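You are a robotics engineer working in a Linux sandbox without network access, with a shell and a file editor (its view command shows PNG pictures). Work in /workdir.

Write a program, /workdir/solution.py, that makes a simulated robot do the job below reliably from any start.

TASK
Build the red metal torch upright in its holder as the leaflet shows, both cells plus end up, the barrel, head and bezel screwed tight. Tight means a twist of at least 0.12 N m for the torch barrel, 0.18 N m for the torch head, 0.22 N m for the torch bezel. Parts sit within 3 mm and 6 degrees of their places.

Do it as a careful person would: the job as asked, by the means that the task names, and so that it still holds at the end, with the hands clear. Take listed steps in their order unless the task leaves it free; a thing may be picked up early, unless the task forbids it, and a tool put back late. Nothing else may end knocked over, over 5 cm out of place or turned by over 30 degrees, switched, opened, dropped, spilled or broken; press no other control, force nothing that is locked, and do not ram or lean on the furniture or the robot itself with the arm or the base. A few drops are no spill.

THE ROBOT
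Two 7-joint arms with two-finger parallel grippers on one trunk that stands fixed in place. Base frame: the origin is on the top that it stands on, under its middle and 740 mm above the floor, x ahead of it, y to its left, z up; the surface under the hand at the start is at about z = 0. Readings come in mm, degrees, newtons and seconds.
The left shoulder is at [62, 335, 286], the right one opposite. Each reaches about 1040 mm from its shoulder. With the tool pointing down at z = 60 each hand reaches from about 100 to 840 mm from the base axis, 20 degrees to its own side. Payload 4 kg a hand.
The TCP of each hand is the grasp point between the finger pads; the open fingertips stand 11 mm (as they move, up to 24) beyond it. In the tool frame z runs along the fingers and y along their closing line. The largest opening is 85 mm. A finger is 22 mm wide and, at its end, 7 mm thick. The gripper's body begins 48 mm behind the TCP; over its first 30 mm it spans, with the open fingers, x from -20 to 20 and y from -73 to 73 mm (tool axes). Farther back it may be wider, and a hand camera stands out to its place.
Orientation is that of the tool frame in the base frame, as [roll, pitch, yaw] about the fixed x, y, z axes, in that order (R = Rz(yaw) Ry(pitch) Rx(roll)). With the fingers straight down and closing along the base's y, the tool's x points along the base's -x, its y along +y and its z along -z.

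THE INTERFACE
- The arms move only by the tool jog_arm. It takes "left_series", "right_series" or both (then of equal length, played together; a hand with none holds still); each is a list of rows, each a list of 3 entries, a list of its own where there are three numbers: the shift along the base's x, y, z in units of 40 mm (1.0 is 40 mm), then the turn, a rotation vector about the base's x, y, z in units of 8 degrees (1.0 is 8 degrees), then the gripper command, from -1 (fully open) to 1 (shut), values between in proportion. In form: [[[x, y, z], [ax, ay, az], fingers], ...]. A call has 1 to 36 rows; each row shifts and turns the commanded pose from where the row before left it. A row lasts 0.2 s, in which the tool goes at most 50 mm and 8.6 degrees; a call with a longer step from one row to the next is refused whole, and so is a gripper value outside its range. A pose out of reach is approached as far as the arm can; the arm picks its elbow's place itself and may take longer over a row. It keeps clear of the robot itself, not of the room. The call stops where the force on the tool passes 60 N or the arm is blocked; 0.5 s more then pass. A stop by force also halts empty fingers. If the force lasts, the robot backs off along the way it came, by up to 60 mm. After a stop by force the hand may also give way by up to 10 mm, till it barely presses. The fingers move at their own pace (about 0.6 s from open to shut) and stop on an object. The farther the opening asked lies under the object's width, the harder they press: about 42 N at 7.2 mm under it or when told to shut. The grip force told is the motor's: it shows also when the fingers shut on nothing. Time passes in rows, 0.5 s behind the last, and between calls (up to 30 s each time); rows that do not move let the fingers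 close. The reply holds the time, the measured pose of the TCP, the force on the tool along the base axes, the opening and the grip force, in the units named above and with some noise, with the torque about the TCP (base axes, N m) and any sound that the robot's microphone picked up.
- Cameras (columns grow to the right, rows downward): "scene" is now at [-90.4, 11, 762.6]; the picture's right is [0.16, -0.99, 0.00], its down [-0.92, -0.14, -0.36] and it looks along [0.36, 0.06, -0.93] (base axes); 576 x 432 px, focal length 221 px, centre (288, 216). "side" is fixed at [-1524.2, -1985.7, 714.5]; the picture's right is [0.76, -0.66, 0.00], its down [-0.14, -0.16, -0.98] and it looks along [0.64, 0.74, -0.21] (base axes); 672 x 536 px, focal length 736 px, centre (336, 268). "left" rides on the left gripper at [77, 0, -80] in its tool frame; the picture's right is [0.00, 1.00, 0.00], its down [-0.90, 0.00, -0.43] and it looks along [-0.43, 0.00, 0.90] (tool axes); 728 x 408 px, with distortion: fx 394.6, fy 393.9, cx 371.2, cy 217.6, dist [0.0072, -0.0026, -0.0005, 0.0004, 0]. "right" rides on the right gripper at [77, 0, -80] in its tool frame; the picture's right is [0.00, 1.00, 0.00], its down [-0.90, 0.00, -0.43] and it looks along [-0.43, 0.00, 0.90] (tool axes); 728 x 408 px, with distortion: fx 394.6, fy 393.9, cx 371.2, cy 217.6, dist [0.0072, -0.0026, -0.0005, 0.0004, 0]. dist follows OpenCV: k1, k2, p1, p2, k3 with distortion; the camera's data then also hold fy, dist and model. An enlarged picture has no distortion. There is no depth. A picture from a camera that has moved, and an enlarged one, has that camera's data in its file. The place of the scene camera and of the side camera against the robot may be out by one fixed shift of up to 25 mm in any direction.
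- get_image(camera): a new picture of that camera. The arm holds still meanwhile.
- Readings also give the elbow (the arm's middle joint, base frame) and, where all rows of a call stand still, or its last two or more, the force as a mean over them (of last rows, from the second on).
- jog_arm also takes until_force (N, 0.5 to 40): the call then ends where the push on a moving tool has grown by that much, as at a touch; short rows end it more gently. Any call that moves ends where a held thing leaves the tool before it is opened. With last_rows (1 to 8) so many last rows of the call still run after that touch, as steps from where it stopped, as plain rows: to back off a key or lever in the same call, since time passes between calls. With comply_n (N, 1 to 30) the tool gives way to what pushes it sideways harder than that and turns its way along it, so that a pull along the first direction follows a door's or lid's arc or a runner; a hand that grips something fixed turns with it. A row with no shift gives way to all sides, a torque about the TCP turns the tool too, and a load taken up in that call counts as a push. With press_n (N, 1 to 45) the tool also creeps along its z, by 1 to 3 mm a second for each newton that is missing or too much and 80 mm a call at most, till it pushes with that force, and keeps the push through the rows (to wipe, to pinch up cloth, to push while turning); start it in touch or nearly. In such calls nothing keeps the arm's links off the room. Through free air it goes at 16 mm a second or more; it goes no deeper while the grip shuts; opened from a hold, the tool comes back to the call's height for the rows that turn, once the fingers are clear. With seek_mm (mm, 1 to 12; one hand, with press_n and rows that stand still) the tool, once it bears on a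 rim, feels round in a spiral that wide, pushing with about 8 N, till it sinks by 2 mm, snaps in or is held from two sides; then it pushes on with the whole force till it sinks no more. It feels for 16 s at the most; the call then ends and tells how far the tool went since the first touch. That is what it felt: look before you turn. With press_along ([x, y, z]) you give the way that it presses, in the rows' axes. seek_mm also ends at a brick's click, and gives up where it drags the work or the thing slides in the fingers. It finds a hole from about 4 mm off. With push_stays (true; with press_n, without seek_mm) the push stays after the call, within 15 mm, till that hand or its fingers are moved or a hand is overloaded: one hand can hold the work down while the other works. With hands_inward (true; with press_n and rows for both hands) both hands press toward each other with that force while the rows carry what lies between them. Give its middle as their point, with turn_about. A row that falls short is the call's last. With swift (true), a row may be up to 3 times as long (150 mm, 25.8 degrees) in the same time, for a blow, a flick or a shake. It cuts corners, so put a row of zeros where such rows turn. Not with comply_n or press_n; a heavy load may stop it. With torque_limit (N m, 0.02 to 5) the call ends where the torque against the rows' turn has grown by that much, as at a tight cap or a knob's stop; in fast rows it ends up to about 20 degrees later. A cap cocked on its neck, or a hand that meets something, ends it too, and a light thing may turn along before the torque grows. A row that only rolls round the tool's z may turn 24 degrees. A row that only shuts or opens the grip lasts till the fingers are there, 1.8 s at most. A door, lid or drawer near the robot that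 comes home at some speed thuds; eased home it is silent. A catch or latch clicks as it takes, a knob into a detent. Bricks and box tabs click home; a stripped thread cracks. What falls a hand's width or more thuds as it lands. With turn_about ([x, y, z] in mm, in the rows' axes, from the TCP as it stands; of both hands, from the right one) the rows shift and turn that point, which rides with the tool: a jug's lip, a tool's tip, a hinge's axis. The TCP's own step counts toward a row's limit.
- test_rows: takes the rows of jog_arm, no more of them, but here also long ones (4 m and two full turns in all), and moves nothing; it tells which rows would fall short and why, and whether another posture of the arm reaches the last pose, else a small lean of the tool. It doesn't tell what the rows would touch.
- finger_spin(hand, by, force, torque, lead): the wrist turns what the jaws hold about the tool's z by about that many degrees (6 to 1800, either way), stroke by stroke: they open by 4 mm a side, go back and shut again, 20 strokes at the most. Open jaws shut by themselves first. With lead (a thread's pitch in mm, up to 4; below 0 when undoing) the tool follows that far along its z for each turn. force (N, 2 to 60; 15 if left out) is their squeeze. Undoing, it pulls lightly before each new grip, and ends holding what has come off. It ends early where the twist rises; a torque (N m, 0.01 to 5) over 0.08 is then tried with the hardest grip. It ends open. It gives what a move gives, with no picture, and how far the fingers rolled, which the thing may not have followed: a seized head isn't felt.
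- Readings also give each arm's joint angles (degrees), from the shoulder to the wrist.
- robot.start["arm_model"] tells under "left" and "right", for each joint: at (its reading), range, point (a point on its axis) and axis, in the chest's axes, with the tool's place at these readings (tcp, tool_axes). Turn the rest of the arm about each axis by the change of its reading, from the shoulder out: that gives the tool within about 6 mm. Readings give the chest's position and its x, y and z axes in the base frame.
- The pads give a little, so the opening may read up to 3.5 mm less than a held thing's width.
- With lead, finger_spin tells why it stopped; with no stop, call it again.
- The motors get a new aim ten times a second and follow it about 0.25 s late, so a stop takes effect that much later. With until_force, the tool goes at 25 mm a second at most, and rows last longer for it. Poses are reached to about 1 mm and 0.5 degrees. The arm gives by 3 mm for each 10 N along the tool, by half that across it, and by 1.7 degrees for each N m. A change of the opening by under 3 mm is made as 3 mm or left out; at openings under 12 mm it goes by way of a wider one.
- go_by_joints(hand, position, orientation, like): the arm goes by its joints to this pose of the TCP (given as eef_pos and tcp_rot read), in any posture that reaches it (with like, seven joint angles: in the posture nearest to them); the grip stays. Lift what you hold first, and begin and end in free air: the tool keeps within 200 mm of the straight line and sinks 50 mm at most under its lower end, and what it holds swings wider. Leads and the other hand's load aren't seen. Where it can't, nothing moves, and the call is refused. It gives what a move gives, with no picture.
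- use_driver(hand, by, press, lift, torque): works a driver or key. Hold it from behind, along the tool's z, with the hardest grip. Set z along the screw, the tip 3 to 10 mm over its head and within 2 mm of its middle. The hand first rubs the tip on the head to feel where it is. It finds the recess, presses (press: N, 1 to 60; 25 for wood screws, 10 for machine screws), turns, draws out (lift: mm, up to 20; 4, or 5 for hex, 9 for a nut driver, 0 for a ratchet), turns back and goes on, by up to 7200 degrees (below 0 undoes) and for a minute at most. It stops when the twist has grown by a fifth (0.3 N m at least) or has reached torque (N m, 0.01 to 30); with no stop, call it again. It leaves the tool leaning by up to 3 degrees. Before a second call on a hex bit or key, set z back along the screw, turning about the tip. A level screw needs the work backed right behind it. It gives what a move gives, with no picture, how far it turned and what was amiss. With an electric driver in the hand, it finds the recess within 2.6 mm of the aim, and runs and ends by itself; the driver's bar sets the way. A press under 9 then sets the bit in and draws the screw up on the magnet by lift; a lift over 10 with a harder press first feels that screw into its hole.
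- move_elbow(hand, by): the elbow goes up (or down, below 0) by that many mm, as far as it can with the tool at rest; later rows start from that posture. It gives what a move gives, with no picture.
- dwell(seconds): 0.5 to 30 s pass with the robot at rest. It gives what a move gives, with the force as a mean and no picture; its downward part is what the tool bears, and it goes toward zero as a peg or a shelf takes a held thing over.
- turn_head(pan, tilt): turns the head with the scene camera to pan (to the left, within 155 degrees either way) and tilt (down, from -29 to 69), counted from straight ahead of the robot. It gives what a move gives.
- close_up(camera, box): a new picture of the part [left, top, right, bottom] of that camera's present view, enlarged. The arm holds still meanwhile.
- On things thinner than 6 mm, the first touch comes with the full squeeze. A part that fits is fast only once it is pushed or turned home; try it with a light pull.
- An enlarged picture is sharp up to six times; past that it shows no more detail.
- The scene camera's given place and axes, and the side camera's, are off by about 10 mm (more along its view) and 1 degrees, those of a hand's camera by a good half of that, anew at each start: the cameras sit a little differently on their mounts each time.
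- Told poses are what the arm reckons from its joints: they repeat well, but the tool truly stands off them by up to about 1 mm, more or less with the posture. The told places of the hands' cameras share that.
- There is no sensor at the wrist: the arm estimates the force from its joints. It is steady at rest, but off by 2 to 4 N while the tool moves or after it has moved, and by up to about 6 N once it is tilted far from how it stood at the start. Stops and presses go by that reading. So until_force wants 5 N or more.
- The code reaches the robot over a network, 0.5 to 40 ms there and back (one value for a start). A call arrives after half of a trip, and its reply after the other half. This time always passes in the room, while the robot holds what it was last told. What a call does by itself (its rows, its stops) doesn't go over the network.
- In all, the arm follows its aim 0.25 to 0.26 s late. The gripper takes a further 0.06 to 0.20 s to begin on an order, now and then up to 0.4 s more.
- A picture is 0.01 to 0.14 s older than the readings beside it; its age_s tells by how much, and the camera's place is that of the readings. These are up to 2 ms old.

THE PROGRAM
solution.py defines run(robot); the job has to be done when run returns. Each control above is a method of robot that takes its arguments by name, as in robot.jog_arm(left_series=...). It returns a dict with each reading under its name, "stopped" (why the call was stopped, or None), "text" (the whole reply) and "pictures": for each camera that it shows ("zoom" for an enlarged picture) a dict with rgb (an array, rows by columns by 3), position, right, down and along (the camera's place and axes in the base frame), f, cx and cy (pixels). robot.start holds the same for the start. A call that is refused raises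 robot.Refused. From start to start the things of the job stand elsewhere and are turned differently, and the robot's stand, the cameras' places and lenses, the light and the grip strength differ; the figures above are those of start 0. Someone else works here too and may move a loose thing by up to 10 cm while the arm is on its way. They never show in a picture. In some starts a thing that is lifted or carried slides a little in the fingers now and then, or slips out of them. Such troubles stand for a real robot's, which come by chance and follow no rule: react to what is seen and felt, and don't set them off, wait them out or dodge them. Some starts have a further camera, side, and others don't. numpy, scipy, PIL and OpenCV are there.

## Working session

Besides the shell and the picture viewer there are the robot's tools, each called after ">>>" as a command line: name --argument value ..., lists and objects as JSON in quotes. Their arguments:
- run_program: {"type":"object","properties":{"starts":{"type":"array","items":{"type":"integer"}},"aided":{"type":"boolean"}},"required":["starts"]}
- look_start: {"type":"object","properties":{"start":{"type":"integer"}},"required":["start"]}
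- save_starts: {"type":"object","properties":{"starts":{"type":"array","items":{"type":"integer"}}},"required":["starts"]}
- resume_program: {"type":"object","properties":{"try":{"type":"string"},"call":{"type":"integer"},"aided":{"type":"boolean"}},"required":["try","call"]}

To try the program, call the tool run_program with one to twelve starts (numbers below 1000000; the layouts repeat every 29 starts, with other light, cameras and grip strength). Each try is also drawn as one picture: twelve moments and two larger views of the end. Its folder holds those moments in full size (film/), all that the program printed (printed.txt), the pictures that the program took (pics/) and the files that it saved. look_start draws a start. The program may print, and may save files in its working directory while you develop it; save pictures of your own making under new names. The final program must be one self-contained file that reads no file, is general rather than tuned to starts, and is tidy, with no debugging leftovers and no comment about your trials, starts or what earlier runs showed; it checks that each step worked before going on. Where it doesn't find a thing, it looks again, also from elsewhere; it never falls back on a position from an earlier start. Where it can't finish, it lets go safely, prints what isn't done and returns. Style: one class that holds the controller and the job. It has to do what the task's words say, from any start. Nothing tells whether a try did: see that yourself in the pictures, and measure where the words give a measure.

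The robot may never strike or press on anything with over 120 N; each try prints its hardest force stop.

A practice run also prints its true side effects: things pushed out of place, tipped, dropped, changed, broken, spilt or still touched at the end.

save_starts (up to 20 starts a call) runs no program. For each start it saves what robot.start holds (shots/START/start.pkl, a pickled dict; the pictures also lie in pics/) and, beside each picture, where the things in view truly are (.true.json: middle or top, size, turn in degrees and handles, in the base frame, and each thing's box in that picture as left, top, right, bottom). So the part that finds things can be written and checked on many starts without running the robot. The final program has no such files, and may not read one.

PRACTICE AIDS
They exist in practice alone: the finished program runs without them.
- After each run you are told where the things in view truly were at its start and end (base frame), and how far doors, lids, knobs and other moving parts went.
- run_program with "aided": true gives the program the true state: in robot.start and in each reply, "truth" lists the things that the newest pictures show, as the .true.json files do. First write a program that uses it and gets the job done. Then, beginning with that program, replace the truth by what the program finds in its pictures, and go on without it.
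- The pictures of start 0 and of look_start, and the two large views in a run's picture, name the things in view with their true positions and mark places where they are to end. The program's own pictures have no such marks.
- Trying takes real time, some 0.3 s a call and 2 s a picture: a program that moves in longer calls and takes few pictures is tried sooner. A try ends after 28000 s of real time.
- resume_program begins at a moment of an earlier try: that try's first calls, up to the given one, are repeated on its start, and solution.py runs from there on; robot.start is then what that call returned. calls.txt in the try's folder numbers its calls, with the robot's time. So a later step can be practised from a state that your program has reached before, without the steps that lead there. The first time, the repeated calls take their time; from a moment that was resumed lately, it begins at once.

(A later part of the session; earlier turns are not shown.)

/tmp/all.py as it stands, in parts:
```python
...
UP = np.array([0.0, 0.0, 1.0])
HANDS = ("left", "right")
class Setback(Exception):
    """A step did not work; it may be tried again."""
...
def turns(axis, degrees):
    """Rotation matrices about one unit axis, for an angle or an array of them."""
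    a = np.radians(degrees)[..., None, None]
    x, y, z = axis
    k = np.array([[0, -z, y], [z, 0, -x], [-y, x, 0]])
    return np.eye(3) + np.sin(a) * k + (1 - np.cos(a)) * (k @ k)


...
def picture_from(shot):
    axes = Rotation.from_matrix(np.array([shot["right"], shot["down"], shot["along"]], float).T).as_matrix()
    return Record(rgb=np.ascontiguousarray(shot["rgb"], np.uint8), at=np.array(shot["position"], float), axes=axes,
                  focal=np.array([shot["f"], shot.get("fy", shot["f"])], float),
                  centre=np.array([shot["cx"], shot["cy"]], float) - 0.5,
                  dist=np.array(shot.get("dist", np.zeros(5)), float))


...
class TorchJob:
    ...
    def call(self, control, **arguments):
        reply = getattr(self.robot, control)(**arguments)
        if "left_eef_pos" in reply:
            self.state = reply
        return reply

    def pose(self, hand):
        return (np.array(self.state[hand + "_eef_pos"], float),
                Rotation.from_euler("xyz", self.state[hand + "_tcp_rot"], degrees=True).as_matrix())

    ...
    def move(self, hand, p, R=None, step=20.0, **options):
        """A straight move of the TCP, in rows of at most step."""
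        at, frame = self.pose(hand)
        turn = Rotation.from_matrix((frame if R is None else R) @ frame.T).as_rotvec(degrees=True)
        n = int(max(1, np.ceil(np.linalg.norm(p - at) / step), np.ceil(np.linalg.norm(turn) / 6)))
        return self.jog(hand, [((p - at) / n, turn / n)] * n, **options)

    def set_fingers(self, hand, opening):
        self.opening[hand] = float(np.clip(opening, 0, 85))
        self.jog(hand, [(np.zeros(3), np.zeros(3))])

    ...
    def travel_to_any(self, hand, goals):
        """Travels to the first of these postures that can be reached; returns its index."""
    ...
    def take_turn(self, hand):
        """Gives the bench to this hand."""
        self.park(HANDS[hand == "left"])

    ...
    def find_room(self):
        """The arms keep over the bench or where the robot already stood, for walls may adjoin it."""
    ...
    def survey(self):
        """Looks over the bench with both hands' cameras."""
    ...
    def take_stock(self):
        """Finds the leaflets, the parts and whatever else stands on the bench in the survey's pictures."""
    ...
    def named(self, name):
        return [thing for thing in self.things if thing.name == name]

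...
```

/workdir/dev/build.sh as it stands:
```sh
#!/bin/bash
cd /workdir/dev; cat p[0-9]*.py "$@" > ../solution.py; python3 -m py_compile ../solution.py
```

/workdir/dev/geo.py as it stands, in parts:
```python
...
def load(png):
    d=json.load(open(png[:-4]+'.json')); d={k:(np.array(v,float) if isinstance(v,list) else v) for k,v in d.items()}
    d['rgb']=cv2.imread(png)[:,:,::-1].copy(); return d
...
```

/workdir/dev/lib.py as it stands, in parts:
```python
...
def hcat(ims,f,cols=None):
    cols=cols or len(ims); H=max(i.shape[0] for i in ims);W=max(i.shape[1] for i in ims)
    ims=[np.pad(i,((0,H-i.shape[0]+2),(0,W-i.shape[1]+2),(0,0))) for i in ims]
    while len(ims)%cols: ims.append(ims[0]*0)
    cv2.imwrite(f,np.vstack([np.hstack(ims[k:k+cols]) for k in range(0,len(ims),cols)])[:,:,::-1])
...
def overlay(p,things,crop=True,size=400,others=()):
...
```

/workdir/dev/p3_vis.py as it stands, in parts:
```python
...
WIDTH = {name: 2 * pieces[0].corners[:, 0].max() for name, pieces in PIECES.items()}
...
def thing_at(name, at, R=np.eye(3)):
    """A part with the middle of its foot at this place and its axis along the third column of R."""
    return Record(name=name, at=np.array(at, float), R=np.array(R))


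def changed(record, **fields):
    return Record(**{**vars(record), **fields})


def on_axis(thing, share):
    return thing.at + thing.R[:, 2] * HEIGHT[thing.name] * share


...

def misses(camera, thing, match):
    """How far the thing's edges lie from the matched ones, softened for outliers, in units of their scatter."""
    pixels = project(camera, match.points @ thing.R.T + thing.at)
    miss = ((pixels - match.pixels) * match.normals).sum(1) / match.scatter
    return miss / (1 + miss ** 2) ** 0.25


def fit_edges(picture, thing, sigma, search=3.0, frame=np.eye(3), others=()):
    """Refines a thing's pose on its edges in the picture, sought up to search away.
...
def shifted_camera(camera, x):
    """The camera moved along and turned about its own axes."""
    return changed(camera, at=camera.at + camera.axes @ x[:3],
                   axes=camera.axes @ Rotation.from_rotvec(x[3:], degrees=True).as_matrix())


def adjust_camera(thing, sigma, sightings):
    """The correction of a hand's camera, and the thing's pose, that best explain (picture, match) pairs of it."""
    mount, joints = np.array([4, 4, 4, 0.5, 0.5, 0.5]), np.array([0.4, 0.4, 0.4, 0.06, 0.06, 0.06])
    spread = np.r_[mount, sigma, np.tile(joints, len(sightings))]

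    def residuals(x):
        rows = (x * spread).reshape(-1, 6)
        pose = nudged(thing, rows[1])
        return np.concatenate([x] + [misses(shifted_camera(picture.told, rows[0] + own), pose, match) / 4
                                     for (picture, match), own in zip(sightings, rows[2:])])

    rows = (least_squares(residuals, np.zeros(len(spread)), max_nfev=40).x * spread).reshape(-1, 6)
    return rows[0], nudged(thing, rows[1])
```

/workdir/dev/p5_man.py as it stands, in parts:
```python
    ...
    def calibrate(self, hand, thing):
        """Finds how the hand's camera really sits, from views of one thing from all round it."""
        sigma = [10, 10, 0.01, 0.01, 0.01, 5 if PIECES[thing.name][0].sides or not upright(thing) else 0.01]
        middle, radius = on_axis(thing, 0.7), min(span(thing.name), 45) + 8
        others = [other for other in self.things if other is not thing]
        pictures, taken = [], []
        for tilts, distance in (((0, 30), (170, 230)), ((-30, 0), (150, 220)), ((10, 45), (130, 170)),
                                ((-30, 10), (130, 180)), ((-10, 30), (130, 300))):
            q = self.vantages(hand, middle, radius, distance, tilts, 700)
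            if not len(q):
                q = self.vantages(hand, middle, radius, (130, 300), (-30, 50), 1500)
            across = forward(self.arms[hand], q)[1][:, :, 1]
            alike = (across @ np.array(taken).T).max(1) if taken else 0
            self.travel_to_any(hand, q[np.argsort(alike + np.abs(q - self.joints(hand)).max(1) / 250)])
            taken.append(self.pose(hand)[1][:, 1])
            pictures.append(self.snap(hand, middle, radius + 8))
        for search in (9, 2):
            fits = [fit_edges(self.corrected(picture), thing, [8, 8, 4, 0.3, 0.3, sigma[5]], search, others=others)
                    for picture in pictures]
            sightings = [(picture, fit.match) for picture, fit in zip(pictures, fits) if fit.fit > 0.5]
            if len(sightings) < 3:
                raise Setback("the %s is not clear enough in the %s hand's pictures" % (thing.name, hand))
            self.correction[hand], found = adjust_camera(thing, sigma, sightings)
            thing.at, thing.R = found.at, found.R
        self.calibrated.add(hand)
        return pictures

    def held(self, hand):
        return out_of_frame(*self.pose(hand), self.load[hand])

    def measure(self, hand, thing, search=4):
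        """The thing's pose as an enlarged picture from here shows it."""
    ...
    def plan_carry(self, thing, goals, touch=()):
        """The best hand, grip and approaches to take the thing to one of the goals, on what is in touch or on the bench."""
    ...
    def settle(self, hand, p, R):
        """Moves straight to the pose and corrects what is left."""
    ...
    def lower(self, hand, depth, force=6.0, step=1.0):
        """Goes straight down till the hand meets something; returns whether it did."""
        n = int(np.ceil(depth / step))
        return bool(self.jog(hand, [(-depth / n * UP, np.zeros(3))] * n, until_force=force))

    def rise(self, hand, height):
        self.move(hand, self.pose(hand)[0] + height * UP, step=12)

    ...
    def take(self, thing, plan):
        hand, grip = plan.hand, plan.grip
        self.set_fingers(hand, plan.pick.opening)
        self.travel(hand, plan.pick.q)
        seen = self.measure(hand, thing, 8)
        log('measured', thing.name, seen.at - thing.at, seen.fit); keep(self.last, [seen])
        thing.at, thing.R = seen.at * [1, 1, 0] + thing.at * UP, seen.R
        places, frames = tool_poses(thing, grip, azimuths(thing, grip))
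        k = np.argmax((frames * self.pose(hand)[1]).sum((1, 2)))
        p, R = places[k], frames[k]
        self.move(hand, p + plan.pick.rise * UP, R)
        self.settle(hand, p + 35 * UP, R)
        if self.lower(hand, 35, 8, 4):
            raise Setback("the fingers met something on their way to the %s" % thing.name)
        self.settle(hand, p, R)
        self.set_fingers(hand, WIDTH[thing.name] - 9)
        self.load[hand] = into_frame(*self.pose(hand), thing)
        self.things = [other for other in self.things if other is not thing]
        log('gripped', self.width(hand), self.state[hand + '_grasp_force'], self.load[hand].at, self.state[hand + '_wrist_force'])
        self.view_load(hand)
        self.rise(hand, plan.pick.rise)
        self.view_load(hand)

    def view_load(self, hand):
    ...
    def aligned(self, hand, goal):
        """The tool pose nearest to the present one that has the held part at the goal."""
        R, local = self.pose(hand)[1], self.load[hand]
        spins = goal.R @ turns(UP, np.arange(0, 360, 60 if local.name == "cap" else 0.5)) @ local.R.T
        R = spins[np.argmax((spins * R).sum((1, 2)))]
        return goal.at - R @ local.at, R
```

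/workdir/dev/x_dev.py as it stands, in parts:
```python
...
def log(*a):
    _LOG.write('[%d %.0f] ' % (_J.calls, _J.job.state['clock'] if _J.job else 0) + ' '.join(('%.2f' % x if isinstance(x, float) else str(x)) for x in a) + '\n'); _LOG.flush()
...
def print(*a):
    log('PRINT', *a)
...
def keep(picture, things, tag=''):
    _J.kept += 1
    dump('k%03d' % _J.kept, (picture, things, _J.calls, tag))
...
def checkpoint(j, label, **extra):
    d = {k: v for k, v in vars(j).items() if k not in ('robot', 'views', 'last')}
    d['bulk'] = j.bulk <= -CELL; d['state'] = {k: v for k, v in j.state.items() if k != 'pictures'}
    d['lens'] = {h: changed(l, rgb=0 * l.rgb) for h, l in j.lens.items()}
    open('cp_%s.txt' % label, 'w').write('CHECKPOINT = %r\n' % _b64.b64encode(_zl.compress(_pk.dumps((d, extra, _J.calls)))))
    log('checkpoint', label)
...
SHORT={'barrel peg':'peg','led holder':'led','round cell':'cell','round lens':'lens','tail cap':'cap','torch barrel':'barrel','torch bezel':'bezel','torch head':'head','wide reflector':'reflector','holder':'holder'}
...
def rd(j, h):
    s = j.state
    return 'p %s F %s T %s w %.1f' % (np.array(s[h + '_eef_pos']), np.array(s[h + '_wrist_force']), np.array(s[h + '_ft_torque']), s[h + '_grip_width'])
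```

```bash
cd /workdir; cat all_starts.txt | head -80; ls runs; ls runs/009_start0; cat runs/009_start0/log.txt | head -80; cat dev/geo.py; cat /tmp/p.py; nproc
```

```text
===== 0 ['scene', 'right', 'left', 'side'] [458.1, 41.6, 257.7] [467.9, -276.7, 276.0] [9.0, 68.8] [-90.4  11.  762.6] 221.0 394.6 [60.0, 330.0, -128.3] [0.0, 0.1, 285.7]
   barrel peg [245.0, 130.0, 14.0] [56.0, 56.0, 28.0] -90.0 0 
   burnt module [245.0, -560.0, 20.0] [40.0, 40.0, 40.0] -70.0 0 
   leaflet [471.0, -27.0, 133.0] [420.0, 193.0, 265.0] -88.0 0 
   led holder [48.0, -124.0, 7.0] [29.0, 29.0, 14.0] -37.0 0 
   lens carton [540.0, -370.0, 45.0] [170.0, 130.0, 90.0] -93.0 0 
   reflector carton [535.0, 315.0, 60.0] [200.0, 140.0, 120.0] -88.0 0 
   round cell [-28.0, 225.0, 25.0] [26.0, 26.0, 50.0] -154.0 0 
   round cell [150.0, 99.0, 25.0] [26.0, 26.0, 50.0] -169.0 0 
   round lens [304.0, 14.0, 5.0] [44.0, 44.0, 10.0] -151.0 0 
   tail cap [157.0, 270.0, 16.0] [37.0, 32.0, 31.0] 141.0 0 
   torch barrel [327.0, -139.0, 16.0] [33.0, 33.0, 116.0] 133.0 90 
   torch bezel [160.0, -164.0, 10.0] [51.0, 51.0, 20.0] 109.0 0 
   torch head [316.0, -204.0, 21.0] [47.0, 47.0, 42.0] 102.0 0 
   wide reflector [196.0, -303.0, 12.0] [44.0, 44.0, 23.0] -161.0 0 
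===== 1 ['scene', 'right', 'left', 'side'] [434.1, 152.2, 311.1] [428.7, -166.9, 249.4] [-10.2, 68.2] [-89.7 -12.7 763.2] 255.3 394.6 [60.0, 330.0, -128.3] [0.0, -0.1, 285.9]
   barrel peg [195.0, 130.0, 14.0] [56.0, 56.0, 28.0] -90.0 0 
   leaflet [448.0, -44.0, 133.0] [420.0, 193.0, 265.0] -89.0 0 
   led holder [12.0, -144.0, 7.0] [29.0, 29.0, 14.0] -37.0 0 
   lens carton [490.0, -370.0, 45.0] [170.0, 130.0, 90.0] -93.0 0 
   reflector carton [485.0, 315.0, 60.0] [200.0, 140.0, 120.0] -88.0 0 
   round cell [10.0, 176.0, 25.0] [26.0, 26.0, 50.0] -65.0 0 
   round cell [240.0, 251.0, 25.0] [26.0, 26.0, 50.0] 19.0 0 
   round lens [130.0, -202.0, 5.0] [44.0, 44.0, 10.0] 112.0 0 
   tail cap [91.0, 189.0, 16.0] [37.0, 32.0, 31.0] -10.0 0 
   torch barrel [300.0, 26.0, 16.0] [33.0, 33.0, 116.0] -104.0 90 
   torch bezel [247.0, -326.0, 10.0] [51.0, 51.0, 20.0] -83.0 0 
   torch head [205.0, -91.0, 21.0] [47.0, 47.0, 42.0] -152.0 0 
   wide reflector [263.0, -196.0, 12.0] [44.0, 44.0, 23.0] -123.0 0 
===== 2 ['scene', 'right', 'left', 'side'] [420.9, 344.2, 324.7] [376.0, 15.6, 260.1] [-13.0, 70.1] [-94.1 -15.2 760.9] 236.6 394.6 [60.0, 330.0, -128.3] [-0.0, 0.0, 285.8]
   barrel peg [290.0, 104.0, 14.0] [56.0, 56.0, 28.0] -108.0 0 
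   leaflet [504.0, -33.0, 133.0] [420.0, 193.0, 265.0] -92.0 0 
   led holder [161.0, -281.0, 7.0] [29.0, 29.0, 14.0] -92.0 0 
   reflector carton [535.0, 315.0, 60.0] [200.0, 140.0, 120.0] -88.0 0 
   round cell [46.0, 223.0, 25.0] [26.0, 26.0, 50.0] -115.0 0 
   round cell [293.0, 229.0, 25.0] [26.0, 26.0, 50.0] 111.0 0 
   round lens [216.0, -124.0, 5.0] [44.0, 44.0, 10.0] -12.0 0 
   tail cap [119.0, 163.0, 16.0] [37.0, 32.0, 31.0] 127.0 0 
   torch barrel [272.0, 18.0, 16.0] [33.0, 33.0, 116.0] 78.0 90 
   torch bezel [289.0, -28.0, 10.0] [51.0, 51.0, 20.0] -118.0 0 
   torch head [287.0, -341.0, 21.0] [47.0, 47.0, 42.0] 14.0 0 
   wide reflector [194.0, 71.0, 12.0] [44.0, 44.0, 23.0] 4.0 0 
===== 3 ['scene', 'right', 'left', 'side'] [435.9, 146.4, 273.3] [503.9, -203.7, 292.0] [11.1, 68.8] [-90.9  13.6 762.6] 247.5 394.6 [60.0, 330.0, -128.3] [0.1, -0.0, 285.7]
   barrel peg [160.0, 102.0, 14.0] [56.0, 56.0, 28.0] -112.0 0 
   leaflet [467.0, -14.0, 133.0] [420.0, 193.0, 265.0] -90.0 0 
   led holder [139.0, -113.0, 7.0] [29.0, 29.0, 14.0] 178.0 0 
   lens carton [540.0, -370.0, 45.0] [170.0, 130.0, 90.0] -93.0 0 
   reflector carton [535.0, 315.0, 60.0] [200.0, 140.0, 120.0] -88.0 0 
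   round cell [189.0, 254.0, 25.0] [26.0, 26.0, 50.0] 74.0 0 
   round cell [250.0, 229.0, 25.0] [26.0, 26.0, 50.0] 103.0 0 
   round lens [13.0, -182.0, 5.0] [44.0, 44.0, 10.0] -101.0 0 
   tail cap [80.0, -142.0, 16.0] [37.0, 32.0, 31.0] 57.0 0 
   torch barrel [160.0, 102.0, 66.0] [33.0, 33.0, 116.0] -112.0 0 
   torch bezel [272.0, 17.0, 10.0] [51.0, 51.0, 20.0] -53.0 0 
   torch head [357.0, -278.0, 21.0] [47.0, 47.0, 42.0] -152.0 0 
   wide reflector [300.0, -182.0, 12.0] [44.0, 44.0, 23.0] -171.0 0 
===== 4 ['scene', 'right', 'left', 'side'] [463.3, 422.6, 309.0] [375.1, -29.7, 283.3] [-0.6, 66.2] [-84.7  -0.8 765.8] 225.1 394.6 [60.0, 330.0, -128.3] [0.0, -0.1, 285.7]
   barrel peg [196.0, 192.0, 14.0] [56.0, 56.0, 28.0] -67.0 0 
   leaflet [453.0, 17.0, 133.0] [420.0, 193.0, 265.0] -89.0 0 
   led holder [-39.0, -233.0, 7.0] [29.0, 29.0, 14.0] -169.0 0 
   lens carton [490.0, -320.0, 45.0] [170.0, 130.0, 90.0] -93.0 0 
   reflector carton [485.0, 365.0, 60.0] [200.0, 140.0, 120.0] -88.0 0 
   round cell [52.0, 131.0, 25.0] [26.0, 26.0, 50.0] -60.0 0 
   round cell [245.0, 275.0, 25.0] [26.0, 26.0, 50.0] -6.0 0 
   round lens [300.0, -219.0, 5.0] [44.0, 44.0, 10.0] 14.0 0 
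   tail cap [209.0, 331.0, 16.0] [37.0, 32.0, 31.0] -39.0 0 
   torch barrel [265.0, 162.0, 16.0] [33.0, 33.0, 116.0] -96.0 90 
   torch bezel [216.0, -20.0, 10.0] [51.0, 51.0, 20.0] 5.0 0 
   torch head [226.0, 85.0, 21.0] [47.0, 47.0, 42.0] 23.0 0 
   wide reflector [222.0, -237.0, 12.0] [44.0, 44.0, 23.0] 35.0 0 
===== 5 ['scene', 'right', 'left', 'side'] [375.3, -26.5, 270.7] [496.9, -564.9, 258.1] [-12.8, 68.8] [-91.3 -15.7 762.6] 289.1 394.6 [60.0, 330.0, -128.3] [-0.0, -0.0, 285.8]
   barrel peg [245.0, 130.0, 14.0] [56.0, 56.0, 28.0] -90.0 0 
   burnt module [245.0, -560.0, 20.0] [40.0, 40.0, 40.0] -70.0 0 
   lantern hood [175.0, -720.0, 120.0] [122.0, 58.0, 31.0] -90.0 0 
   leaflet [490.0, -44.0, 133.0] [420.0, 193.0, 265.0] -93.0 0 
   leaflet [494.0, -720.0, 133.0] [420.0, 193.0, 265.0] -90.0 0 
   led holder [99.0, 46.0, 7.0] [29.0, 29.0, 14.0] 49.0 0 
   lens carton [540.0, -370.0, 45.0] [170.0, 130.0, 90.0] -93.0 0 
   round cell [115.0, 131.0, 25.0] [26.0, 26.0, 50.0] -61.0 0 
   round cell [185.0, 274.0, 25.0] [26.0, 26.0, 50.0] 62.0 0 
003_start0
004_start0
005_start0
006_start0
007_start14
007_start2
007_start8
008_start9
009_start0
010_start0
010_start11
010_start15
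010_start17
010_start21
010_start23
010_start27
010_start3
cal_left.pkl
cal_right.pkl
calls.txt
film
film.png
k001.pkl
k002.pkl
k003.pkl
k004.pkl
k005.pkl
log.txt
pics
printed.txt
solution.py
[12 16] PRINT no clear way for the left arm
[14 20] PRINT no clear way for the left arm
[45 82] calibrated right [-7.77 -6.99  2.02  0.07  0.23 -0.45] [174.82 -19.39   0.  ]
[61 125] calibrated left [-3.2   1.71 -3.74  0.36 -0.3   0.54] [174.72 -20.6    0.  ]
[61 125] plan left namespace(tilt=-36, pad=array([ 6.  ,  0.  , 24.07]), height=np.float64(18.438926261462367)) 106.01 0.53
[66 135] measured cap [-1.34 -1.56 -1.12] 0.93
[77 146] gripped 32.00 40.70 [17.07 -0.02 38.98] [-2.0, -1.3, 1.6]
[78 146]   in hand [-0.82  0.48  2.05] [-0.04 -0.62  0.03] 0.81 32.00
[80 147]   in hand [-0.68  0.28  1.7 ] [-0.06 -0.47  0.03] 0.75 32.00
[84 154]   in hand [-0.36  0.16  1.54] [-0.07 -0.29  0.05] 0.85 32.00
[85 154] target holder [ 0.12  0.93 -0.08] 0.94
[90 158] above p [174.6 -28.7  67.9] F [ 0.3 -0.3 -0.9] T [0.07 0.06 0.03] w 32.0
[91 163] lowered True p [175.4 -28.   49.3] F [1.3 0.5 0.1] T [0.02 0.14 0.39] w 32.0 foot [175.54 -19.05   7.7 ] stopped in row 22 (left hand): the force on the tool changed by as much as was asked; the commanded pose now lies on the row's line, as far along as the tool got
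[92 164] released p [175.4 -27.9  49.2] F [ 1.4  0.4 -0.3] T [0.02 0.16 0.39] w 40.8
[93 165] Traceback (most recent call last):
  File "solution.py", line 1083, in run
    log('plan', plan.hand, plan.grip, plan.goal.at, plan.cost, _tm.time() - t0)
                ^^^^^^^^^
AttributeError: 'NoneType' object has no attribute 'hand'

import numpy as np, cv2, json, pickle, glob
def load(png):
    d=json.load(open(png[:-4]+'.json')); d={k:(np.array(v,float) if isinstance(v,list) else v) for k,v in d.items()}
    d['rgb']=cv2.imread(png)[:,:,::-1].copy(); return d
def project(p,P):
    P=np.asarray(P,float); d=P-p['position']
    z=d@p['along']; x=d@p['right']/z; y=d@p['down']/z
    if 'dist' in p:
        k1,k2,p1,p2,k3=p['dist']; r=x*x+y*y; k=1+k1*r+k2*r*r
        x,y=x*k+2*p1*x*y+p2*(r+2*x*x), y*k+p1*(r+2*y*y)+2*p2*x*y
    return np.stack([p['cx']+p['f']*x,p['cy']+p.get('fy',p['f'])*y],-1)
def ray(p,u,v):
    return p['along']+p['right']*(u-p['cx'])/p['f']+p['down']*(v-p['cy'])/p.get('fy',p['f'])
def hit(p,u,v,z):
    r=ray(p,u,v); return p['position']+r*(z-p['position'][2])/r[2]
def ortho(p,x0,x1,y0,y1,z=0,s=1.0):
    X,Y=np.meshgrid(np.arange(x1,x0,-s),np.arange(y1,y0,-s),indexing='ij')
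    uv=project(p,np.stack([X,Y,np.full_like(X,z)],-1)).astype(np.float32)
    return cv2.remap(p['rgb'],uv[...,0]-.5,uv[...,1]-.5,cv2.INTER_CUBIC)
def truth(i):
    th={}
    for f in glob.glob(f'/workdir/shots/{i}/pics/*.true.json'):
        for t in json.load(open(f))['things']: th[(t['name'],tuple(t['centre']))]=t
    return list(th.values())
def start(i): return pickle.load(open(f'/workdir/shots/{i}/start.pkl','rb'))
def plane(p,O,U,V,ur,vr,s,grid=20):
    """rectify on plane O+u*U+v*V, u to the right, v upward, with a labelled grid"""
    O,U,V=map(lambda a:np.array(a,float),(O,U,V))
    u,v=np.meshgrid(np.arange(ur[0],ur[1],s),np.arange(vr[1],vr[0],-s))
    uv=project(p,O+u[...,None]*U+v[...,None]*V).astype(np.float32)
    im=cv2.remap(p['rgb'],uv[...,0]-.5,uv[...,1]-.5,cv2.INTER_CUBIC)
    im=(255*(im/255.)**0.7).astype(np.uint8); ov=im.copy()
    for a in np.arange(np.ceil(ur[0]/grid)*grid,ur[1],grid):
        x=int((a-ur[0])/s); cv2.line(ov,(x,0),(x,im.shape[0]),(255,0,255),1)
    for a in np.arange(np.ceil(vr[0]/grid)*grid,vr[1],grid):
        y=int((vr[1]-a)/s); cv2.line(ov,(0,y),(im.shape[1],y),(255,0,255),1)
    im=cv2.addWeighted(im,.75,ov,.25,0)
    for a in np.arange(np.ceil(ur[0]/grid/2)*grid*2,ur[1],grid*2): cv2.putText(im,'%d'%a,(int((a-ur[0])/s)-8,10),0,.35,(255,255,0))
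    for a in np.arange(np.ceil(vr[0]/grid/2)*grid*2,vr[1],grid*2): cv2.putText(im,'%d'%a,(0,int((vr[1]-a)/s)+3),0,.35,(255,255,0))
    return im
def hcat(ims,f):
    H=max(i.shape[0] for i in ims); cv2.imwrite(f,np.hstack([np.pad(i,((0,H-i.shape[0]),(0,4),(0,0))) for i in ims])[:,:,::-1])
exec(open('dev/lib.py').read())
J=pickle.load(open('/tmp/J.pkl','rb'))
def pjob(s):
    j=job(s); vars(j).update(pickle.loads(pickle.dumps(J[s]))); j.bulk=np.float32(j.bulk); j.state=dict(j.state)
    for h in HANDS: j.state[h+'_joint angles']=[0,-8,0,32,0,95,0]
    return j
SEAT=[('cap',8),('barrel',33),('cell',108),('cell',108),('led',142),('head',138),('reflector',160),('lens',177),('bezel',172)]
def simulate(s,j):
    j.holder=j.named('holder')[0]; j.holder.R=np.eye(3); stack=[j.holder]; o=[]; t0=time.time()
    for n,z in SEAT:
        t=[t for t in j.named(n) if not any(t is u for u in stack)][0]; seat=thing_at(n,j.holder.at+z*UP); d=n[:4]+':'
        for k in range(3):
            plan=j.plan_carry(t,[seat],stack) if upright(t) else None
            if plan: d+='%s%d(%d)'%(plan.hand[0],plan.grip.tilt,plan.cost); break
            plan=j.plan_halfway(t,seat,stack)
            if not plan: d+='FAIL'; break
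            d+='%s%d/%d(%d)%s>'%(plan.hand[0],plan.grip.tilt,plan.grip.height,plan.cost,'' if upright(plan.goal) else 'LIE'); t.at,t.R=plan.goal.at,plan.goal.R
        t.at,t.R=seat.at-(60*UP if n=='cell' else 0),seat.R; stack.append(t); o.append(d)
    print(s,'%.0fs'%(time.time()-t0),' '.join(o),flush=True)
if __name__=='__main__' and len(sys.argv)>1:
  for s in (DATA if sys.argv[1]=='all' else map(int,sys.argv[1:])): simulate(s,pjob(s))
2
```

View /workdir/start0/pics/000_scene.png

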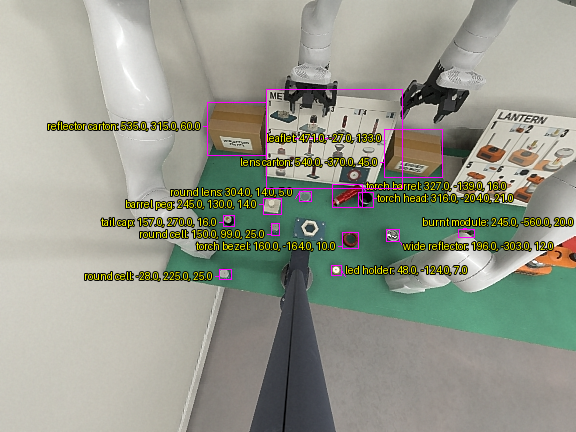

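```bash
cd /workdir/dev; python3 - <<'E'
s=open('p5_man.py').read()
s=s.replace("plan.pick.rise","plan.pick.hover")
open('p5_man.py','w').write(s)
E
cat > x_common.py <<'E'
def put(j, plan, target, depth, extra=6):
    h = plan.hand
    way = plan.puts[j.travel_to_any(h, [w.q for w in plan.puts])]
    j.view_load(h)
    goal = plan.goal
    if target is not None:
        seen = j.measure(h, target, 3); keep(j.last, [seen]); log('target', target.name, seen.at - target.at, seen.fit)
        goal = changed(goal, at=seen.at * [1, 1, 0] + goal.at * UP, R=seen.R if target.name == 'holder' else goal.R)
    p, R = j.aligned(h, goal)
    j.move(h, p + way.hover * UP, R)
    j.settle(h, p + depth * UP, R)
    log('above', rd(j, h))
    met = j.lower(h, depth + extra)
    log('lowered', met, rd(j, h), 'foot', j.held(h).at)
    return goal
def release(j, h, up=60):
    t = j.held(h); j.load[h] = None
    j.set_fingers(h, WIDTH[t.name] + 8); log('released', rd(j, h))
    j.things.append(t); j.rise(h, up); return t
def prepare(j):
    j.find_room()
    for h in HANDS: j.move(h, j.pose(h)[0] + 90 * UP, step=30)
    j.survey(); j.take_stock()
    holder = j.named('holder')[0]
    for h in ('right', 'left'):
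        j.take_turn(h); j.calibrate(h, holder); log('calibrated', h, j.correction[h], holder.at)
    j.take_stock(); j.holder = j.named('holder')[0]; j.holder.at, j.holder.R = holder.at, holder.R
    for t in j.things: log(t.name, t.at, t.fit)
def tr(j, name):
    j.call('get_image', camera='scene')
    return [t for t in _J.truth if SHORT.get(t['name']) == name]
E
cat > x_m2.py <<'E'
def run(robot):
    j = TorchJob(robot)
    try:
        prepare(j); holder = j.holder
        checkpoint(j, 'ready')
        cap = j.named('cap')[0]; barrel = j.named('barrel')[0]
        plan = j.plan_carry(cap, [changed(holder, name='cap', at=holder.at + 8 * UP)], [holder])
        log('plan', plan.hand, plan.grip, plan.cost)
        j.take_turn(plan.hand); j.take(cap, plan); put(j, plan, holder, 18); cap = release(j, plan.hand)
        plan = j.plan_carry(barrel, [thing_at('barrel', holder.at + 33 * UP)], [holder, cap])
        log('plan', plan.hand, plan.grip, plan.goal.at, plan.cost)
        j.take_turn(plan.hand); j.take(barrel, plan); put(j, plan, cap, 9)
        checkpoint(j, 'barrel', h=plan.hand, holder=holder, cap=cap)
        h = plan.hand
        log(tr(j, 'barrel'))
        for k in range(6):
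            r = j.call('finger_spin', hand=h, by=360, lead=1.5, torque=0.2); log(r['text'][:300]); log(rd(j, h)); log(tr(j, 'barrel'))
        j.call('get_image', camera=h)
    except Exception:
        log(_tb.format_exc())
E
./build.sh x_dev.py x_common.py x_m2.py
```

```text
(no output)
```

>>> run_program --starts '[3]' --aided true

```text
start 3: the program ran to its end; ended at 106 s after 45 calls; force stops 0; side effects: none; picture: runs/011_start3/film.png
truly, at the start (base frame, mm): tail cap middle [80.0, -142.0, 16.0], turned 57.0 degrees; round cell middle [189.0, 254.0, 25.0], turned 74.0 degrees; round cell middle [250.0, 229.0, 25.0], turned 103.0 degrees; led holder middle [139.0, -113.0, 7.0], turned 178.0 degrees; wide reflector middle [300.0, -182.0, 12.0], turned -171.0 degrees; round lens middle [13.0, -182.0, 5.0], turned -101.0 degrees; torch barrel middle [160.0, 102.0, 66.0], turned -112.0 degrees; torch head middle [357.0, -278.0, 21.0], turned -152.0 degrees; torch bezel middle [272.0, 17.0, 10.0], turned -53.0 degrees; leaflet middle [467.0, -14.0, 133.0], turned -90.0 degrees; reflector carton middle [535.0, 315.0, 60.0], turned -88.0 degrees; lens carton middle [540.0, -370.0, 45.0], turned -93.0 degrees; barrel peg middle [160.0, 102.0, 14.0], turned -112.0 degrees
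truly, at the end (base frame, mm): tail cap middle [80.0, -142.0, 16.0], turned 57.0 degrees; round cell middle [189.0, 254.0, 25.0], turned 74.0 degrees; round cell middle [250.0, 229.0, 25.0], turned 103.0 degrees; led holder middle [139.0, -113.0, 7.0], turned 178.0 degrees; wide reflector middle [300.0, -182.0, 12.0], turned -171.0 degrees; round lens middle [13.0, -182.0, 5.0], turned -101.0 degrees; torch barrel middle [160.0, 102.0, 66.0], turned -112.0 degrees; torch head middle [357.0, -278.0, 21.0], turned -152.0 degrees; torch bezel middle [272.0, 17.0, 10.0], turned -53.0 degrees; barrel peg middle [160.0, 102.0, 14.0], turned -112.0 degrees; leaflet middle [467.0, -14.0, 133.0], turned -90.0 degrees
```

```bash
cd /workdir; cat runs/011_start3/log.txt; cat runs/011_start3/calls.txt | tail -30
```

```text
[7 8] PRINT no clear way for the left arm
[7 8] PRINT no clear way for the left arm
[9 13] PRINT no clear way for the left arm
[11 18] PRINT no clear way for the left arm
[13 25] PRINT no clear way for the left arm
[45 106] Traceback (most recent call last):
  File "solution.py", line 1354, in run
    prepare(j); holder = j.holder
    ~~~~~~~^^^
  File "solution.py", line 1345, in prepare
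    j.take_turn(h); j.calibrate(h, holder); log('calibrated', h, j.correction[h], holder.at)
                    ~~~~~~~~~~~^^^^^^^^^^^
  File "solution.py", line 1106, in calibrate
    raise Setback("the %s is not clear enough in the %s hand's pictures" % (thing.name, hand))
<run_path>.Setback: the holder is not clear enough in the right hand's pictures

16 31.0 s go_by_joints
17 31.7 s jog_arm
18 35.4 s go_by_joints
19 38.6 s go_by_joints
20 38.6 s get_image
21 43.5 s go_by_joints
22 43.5 s get_image
23 45.0 s go_by_joints
24 46.5 s go_by_joints
25 46.6 s get_image
26 48.7 s go_by_joints
27 50.8 s go_by_joints
28 53.0 s go_by_joints
29 53.0 s get_image
30 57.6 s go_by_joints
31 57.7 s get_image
32 74.4 s go_by_joints
33 76.5 s go_by_joints
34 76.6 s close_up
35 80.8 s go_by_joints
36 84.7 s go_by_joints
37 84.8 s close_up
38 93.5 s go_by_joints
39 93.5 s close_up
40 97.1 s go_by_joints
41 100.5 s go_by_joints
42 104.0 s go_by_joints
43 104.0 s close_up
44 106.3 s go_by_joints
45 106.4 s close_up
```

```bash
cd /workdir; ls runs/011_start3/pics; python3 - <<'E'
exec(open('dev/lib.py').read())
fs=sorted(glob.glob('runs/011_start3/pics/*zoom*.png'))
hcat([cv2.resize(cv2.imread(f)[:,:,::-1],None,fx=.6,fy=.6) for f in fs],'/tmp/a.png',3)
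E
```

```text
000_left.json
000_left.png
000_right.json
000_right.png
000_scene.json
000_scene.png
000_side.json
000_side.png
002_scene.json
002_scene.png
011_left.json
011_left.png
014_left.json
014_left.png
017_left.json
017_left.png
026_right.json
026_right.png
028_right.json
028_right.png
032_right.json
032_right.png
037_right.json
037_right.png
040_right.json
040_right.png
044_zoom.json
044_zoom.png
048_zoom.json
048_zoom.png
051_zoom.json
051_zoom.png
056_zoom.json
056_zoom.png
059_zoom.json
059_zoom.png
```

View /tmp/a.png

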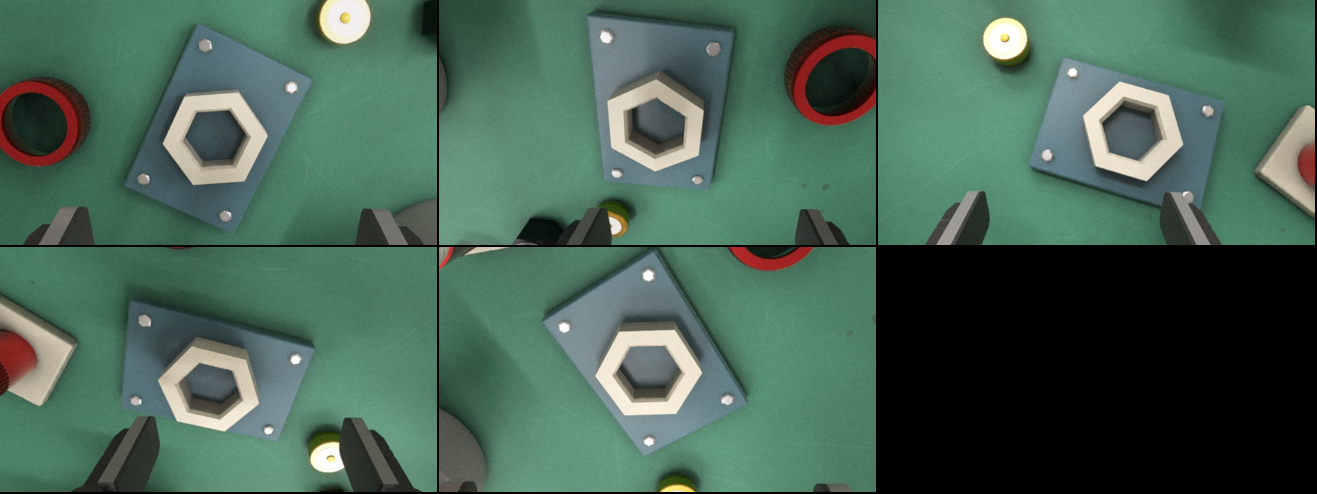

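```bash
cd /workdir; python3 - <<'E'
exec(open('dev/lib.py').read())
for f in sorted(glob.glob('runs/011_start3/pics/*zoom*.png')):
    p=picture_from(geo.load(f)); p.screens=np.array([[0,0,-1000,1.]])
    o=[]
    for sp in (0,3,6,9,12):
        t=thing_at('holder',(175,-20,0),turns(UP,sp)); t0=time.time()
        r=fit_edges(p,t,[8,8,4,.3,.3,5],9); o.append('%.2f/%.1f'%(r.fit,np.degrees(np.arctan2(r.R[1,0],r.R[0,0]))))
    print(o,r.at,time.time()-t0)
E
```

```text
['0.28/-0.3', '0.38/1.6', '0.29/5.3', '0.26/8.3', '0.27/11.0'] [174.87 -16.32   0.82] 0.05280876159667969
['0.38/-0.1', '0.38/0.5', '0.29/5.7', '0.25/10.0', '0.26/13.1'] [184.4  -22.06   3.9 ] 0.062375545501708984
['0.36/-0.5', '0.30/1.1', '0.19/4.4', '0.19/8.6', '0.24/12.2'] [180.24 -20.29  -1.88] 0.05283498764038086
['0.34/-0.4', '0.31/1.5', '0.23/6.4', '0.22/7.8', '0.29/12.1'] [181.79 -16.01  -3.77] 0.05476021766662598
['0.39/-0.4', '0.39/1.0', '0.27/5.8', '0.26/9.5', '0.26/12.3'] [174.04 -21.37  -0.72] 0.05611610412597656
```

```bash
cd /workdir; python3 - <<'E'
exec(open('dev/lib.py').read())
ims=[]
for f in sorted(glob.glob('runs/011_start3/pics/*zoom*.png')):
    p=picture_from(geo.load(f)); p.screens=np.array([[0,0,-1000,1.]])
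    o=[]
    for sp in (0,30,60,90):
        t=thing_at('holder',(175,-20,0),turns(UP,sp)); t0=time.time()
        r=fit_edges(p,t,[8,8,4,.3,.3,5],9); o.append('%.2f/%.1f'%(r.fit,np.degrees(np.arctan2(r.R[1,0],r.R[0,0]))))
        if sp==0: ims.append(overlay(p,[r]))
    print(o,r.at,time.time()-t0)
p=pickle.load(open('runs/009_start0/cal_right.pkl','rb'))[0]
ims.append(overlay(p,[fit_edges(p,thing_at('holder',(175,-20,0)),[8,8,4,.3,.3,5],9)]))
hcat(ims,'/tmp/a.png',3)
E
```

```text
['0.28/-0.3', '0.24/29.0', '0.35/59.0', '0.22/90.9'] [174.94 -16.88  -0.32] 0.055678367614746094
['0.38/-0.1', '0.26/30.6', '0.36/59.6', '0.25/90.4'] [183.42 -12.82  -3.92] 0.05711817741394043
['0.36/-0.5', '0.24/30.4', '0.34/59.4', '0.21/90.3'] [181.14 -21.    -1.74] 0.05349898338317871
['0.34/-0.4', '0.26/30.1', '0.33/59.8', '0.20/90.0'] [183.34 -23.28  -4.61] 0.055866241455078125
['0.39/-0.4', '0.27/30.8', '0.31/60.2', '0.23/90.0'] [184.31 -20.46  -3.08] 0.059580326080322266
```

View /tmp/a.png

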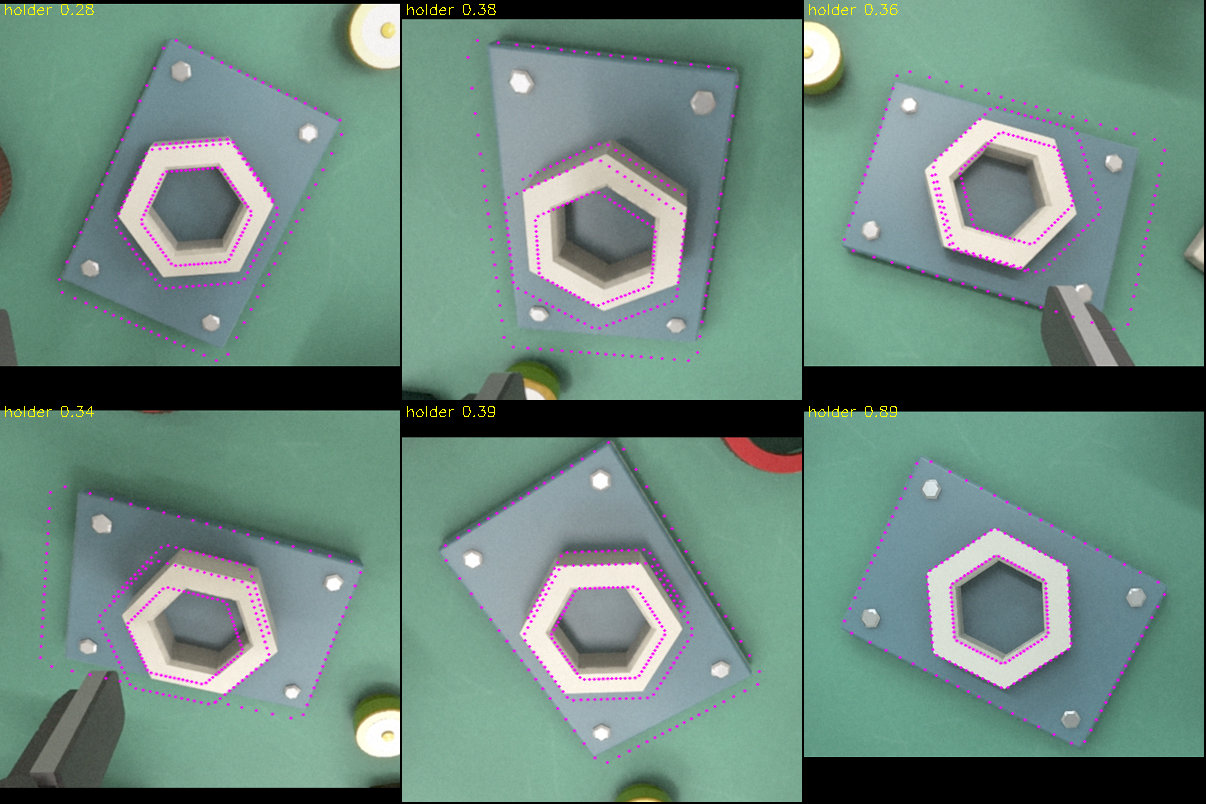

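```bash
cd /workdir; python3 - <<'E'
exec(open('dev/lib.py').read())
ims=[]
for f in sorted(glob.glob('runs/011_start3/pics/*zoom*.png')):
    p=picture_from(geo.load(f)); p.screens=np.array([[0,0,-1000,1.]])
    o=[]
    for dz in (-24,-20,-16,-12,-8,-4,0):
        t=thing_at('holder',(175,-20,0)); t0=time.time()
        r=fit_edges(shifted_camera(p,np.r_[0,0,dz,0,0,0]),t,[8,8,4,.3,.3,5],12); o.append('%.2f/%.1f'%(r.fit,r.at[2]))
    print(o,r.at,time.time()-t0)
E
```

```text
['0.38/3.3', '0.79/5.9', '0.80/2.1', '0.80/-1.8', '0.83/-5.6', '0.53/-1.9', '0.28/-0.9'] [173.96 -15.52  -0.87] 0.06026625633239746
['0.50/6.0', '0.77/5.7', '0.75/2.3', '0.78/-0.8', '0.55/-4.0', '0.34/6.0', '0.38/3.9'] [175.54 -27.5    3.87] 0.062055349349975586
['0.28/0.7', '0.39/0.1', '0.70/0.8', '0.69/-3.1', '0.42/-1.8', '0.31/-2.1', '0.36/-0.3'] [178.08 -18.25  -0.31] 0.06231355667114258
['0.53/6.9', '0.68/4.9', '0.81/2.1', '0.80/-1.5', '0.44/0.6', '0.40/-0.3', '0.34/0.9'] [171.58 -17.03   0.9 ] 0.06545281410217285
['0.58/3.3', '0.87/4.8', '0.88/1.3', '0.86/-2.3', '0.90/-5.9', '0.44/-2.9', '0.39/-0.5'] [175.05 -23.76  -0.53] 0.06544637680053711
```

```bash
cd /workdir/dev; python3 - <<'E'
s=open('p3_vis.py').read()
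s=s.replace('''def misses(camera''','''def spun(thing, degrees):
    """The thing turned about the vertical through its middle."""
    turn, middle = turns(UP, degrees), on_axis(thing, 0.5)
    return changed(thing, at=middle + turn @ (thing.at - middle), R=turn @ thing.R)


def misses(camera''')
s=s.replace("np.array([4, 4, 4, 0.5, 0.5, 0.5])","np.array([5, 5, 9, 0.6, 0.6, 0.6])")
open('p3_vis.py','w').write(s)
s=open('p5_man.py').read()
a=s.index("        for search in (9, 2):"); b=s.index("        self.calibrated.add(hand)")
s=s[:a]+'''
        def sightings(correction, guess, search):
            cameras = [changed(picture, **vars(shifted_camera(picture.told, correction))) for picture in pictures]
            return [fit_edges(camera, guess, [8, 8, 3, 0.3, 0.3, 5], search, others=others) for camera in cameras]

        fits = max((sightings(np.r_[0, 0, back, 0, 0, 0], spun(thing, spin), 14)
                    for back in range(-28, 29, 7) for spin in (-6, 0, 6)), key=lambda fs: sum(f.fit for f in fs))
        for search in (3, 1):
            clear = [(picture, fit.match) for picture, fit in zip(pictures, fits) if fit.fit > 0.5]
            if len(clear) < 3:
                raise Setback("the %s is not clear enough in the %s hand's pictures" % (thing.name, hand))
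            self.correction[hand], found = adjust_camera(thing, sigma, clear)
            thing.at, thing.R = found.at, found.R
            fits = sightings(self.correction[hand], thing, search)
        log('cal fits', [round(f.fit, 2) for f in fits], np.array([f.at - thing.at for f in fits]).ravel())
'''+s[b:]
open('p5_man.py','w').write(s)
E
./build.sh x_dev.py x_common.py x_m2.py
```

```text
(no output)
```

>>> run_program --starts '[3]' --aided true

```text
start 3: the program ran to its end; ended at 246 s after 132 calls; force stops 0; side effects: none; picture: runs/012_start3/film.png
truly, at the start (base frame, mm): tail cap middle [80.0, -142.0, 16.0], turned 57.0 degrees; round cell middle [189.0, 254.0, 25.0], turned 74.0 degrees; round cell middle [250.0, 229.0, 25.0], turned 103.0 degrees; led holder middle [139.0, -113.0, 7.0], turned 178.0 degrees; wide reflector middle [300.0, -182.0, 12.0], turned -171.0 degrees; round lens middle [13.0, -182.0, 5.0], turned -101.0 degrees; torch barrel middle [160.0, 102.0, 66.0], turned -112.0 degrees; torch head middle [357.0, -278.0, 21.0], turned -152.0 degrees; torch bezel middle [272.0, 17.0, 10.0], turned -53.0 degrees; leaflet middle [467.0, -14.0, 133.0], turned -90.0 degrees; reflector carton middle [535.0, 315.0, 60.0], turned -88.0 degrees; lens carton middle [540.0, -370.0, 45.0], turned -93.0 degrees; barrel peg middle [160.0, 102.0, 14.0], turned -112.0 degrees
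truly, at the end (base frame, mm): tail cap middle [174.0, -20.0, 37.0], turned 61.0 degrees; round cell middle [189.0, 254.0, 25.0], turned 74.0 degrees; round cell middle [250.0, 229.0, 25.0], turned 103.0 degrees; led holder middle [139.0, -113.0, 7.0], turned 178.0 degrees; wide reflector middle [300.0, -182.0, 12.0], turned -171.0 degrees; round lens middle [13.0, -182.0, 5.0], turned -101.0 degrees; torch barrel middle [161.0, 101.0, 66.0], turned -114.0 degrees; torch head middle [357.0, -278.0, 21.0], turned -152.0 degrees; torch bezel middle [272.0, 17.0, 10.0], turned -53.0 degrees; barrel peg middle [160.0, 102.0, 14.0], turned -112.0 degrees; leaflet middle [467.0, -14.0, 133.0], turned -90.0 degrees
```

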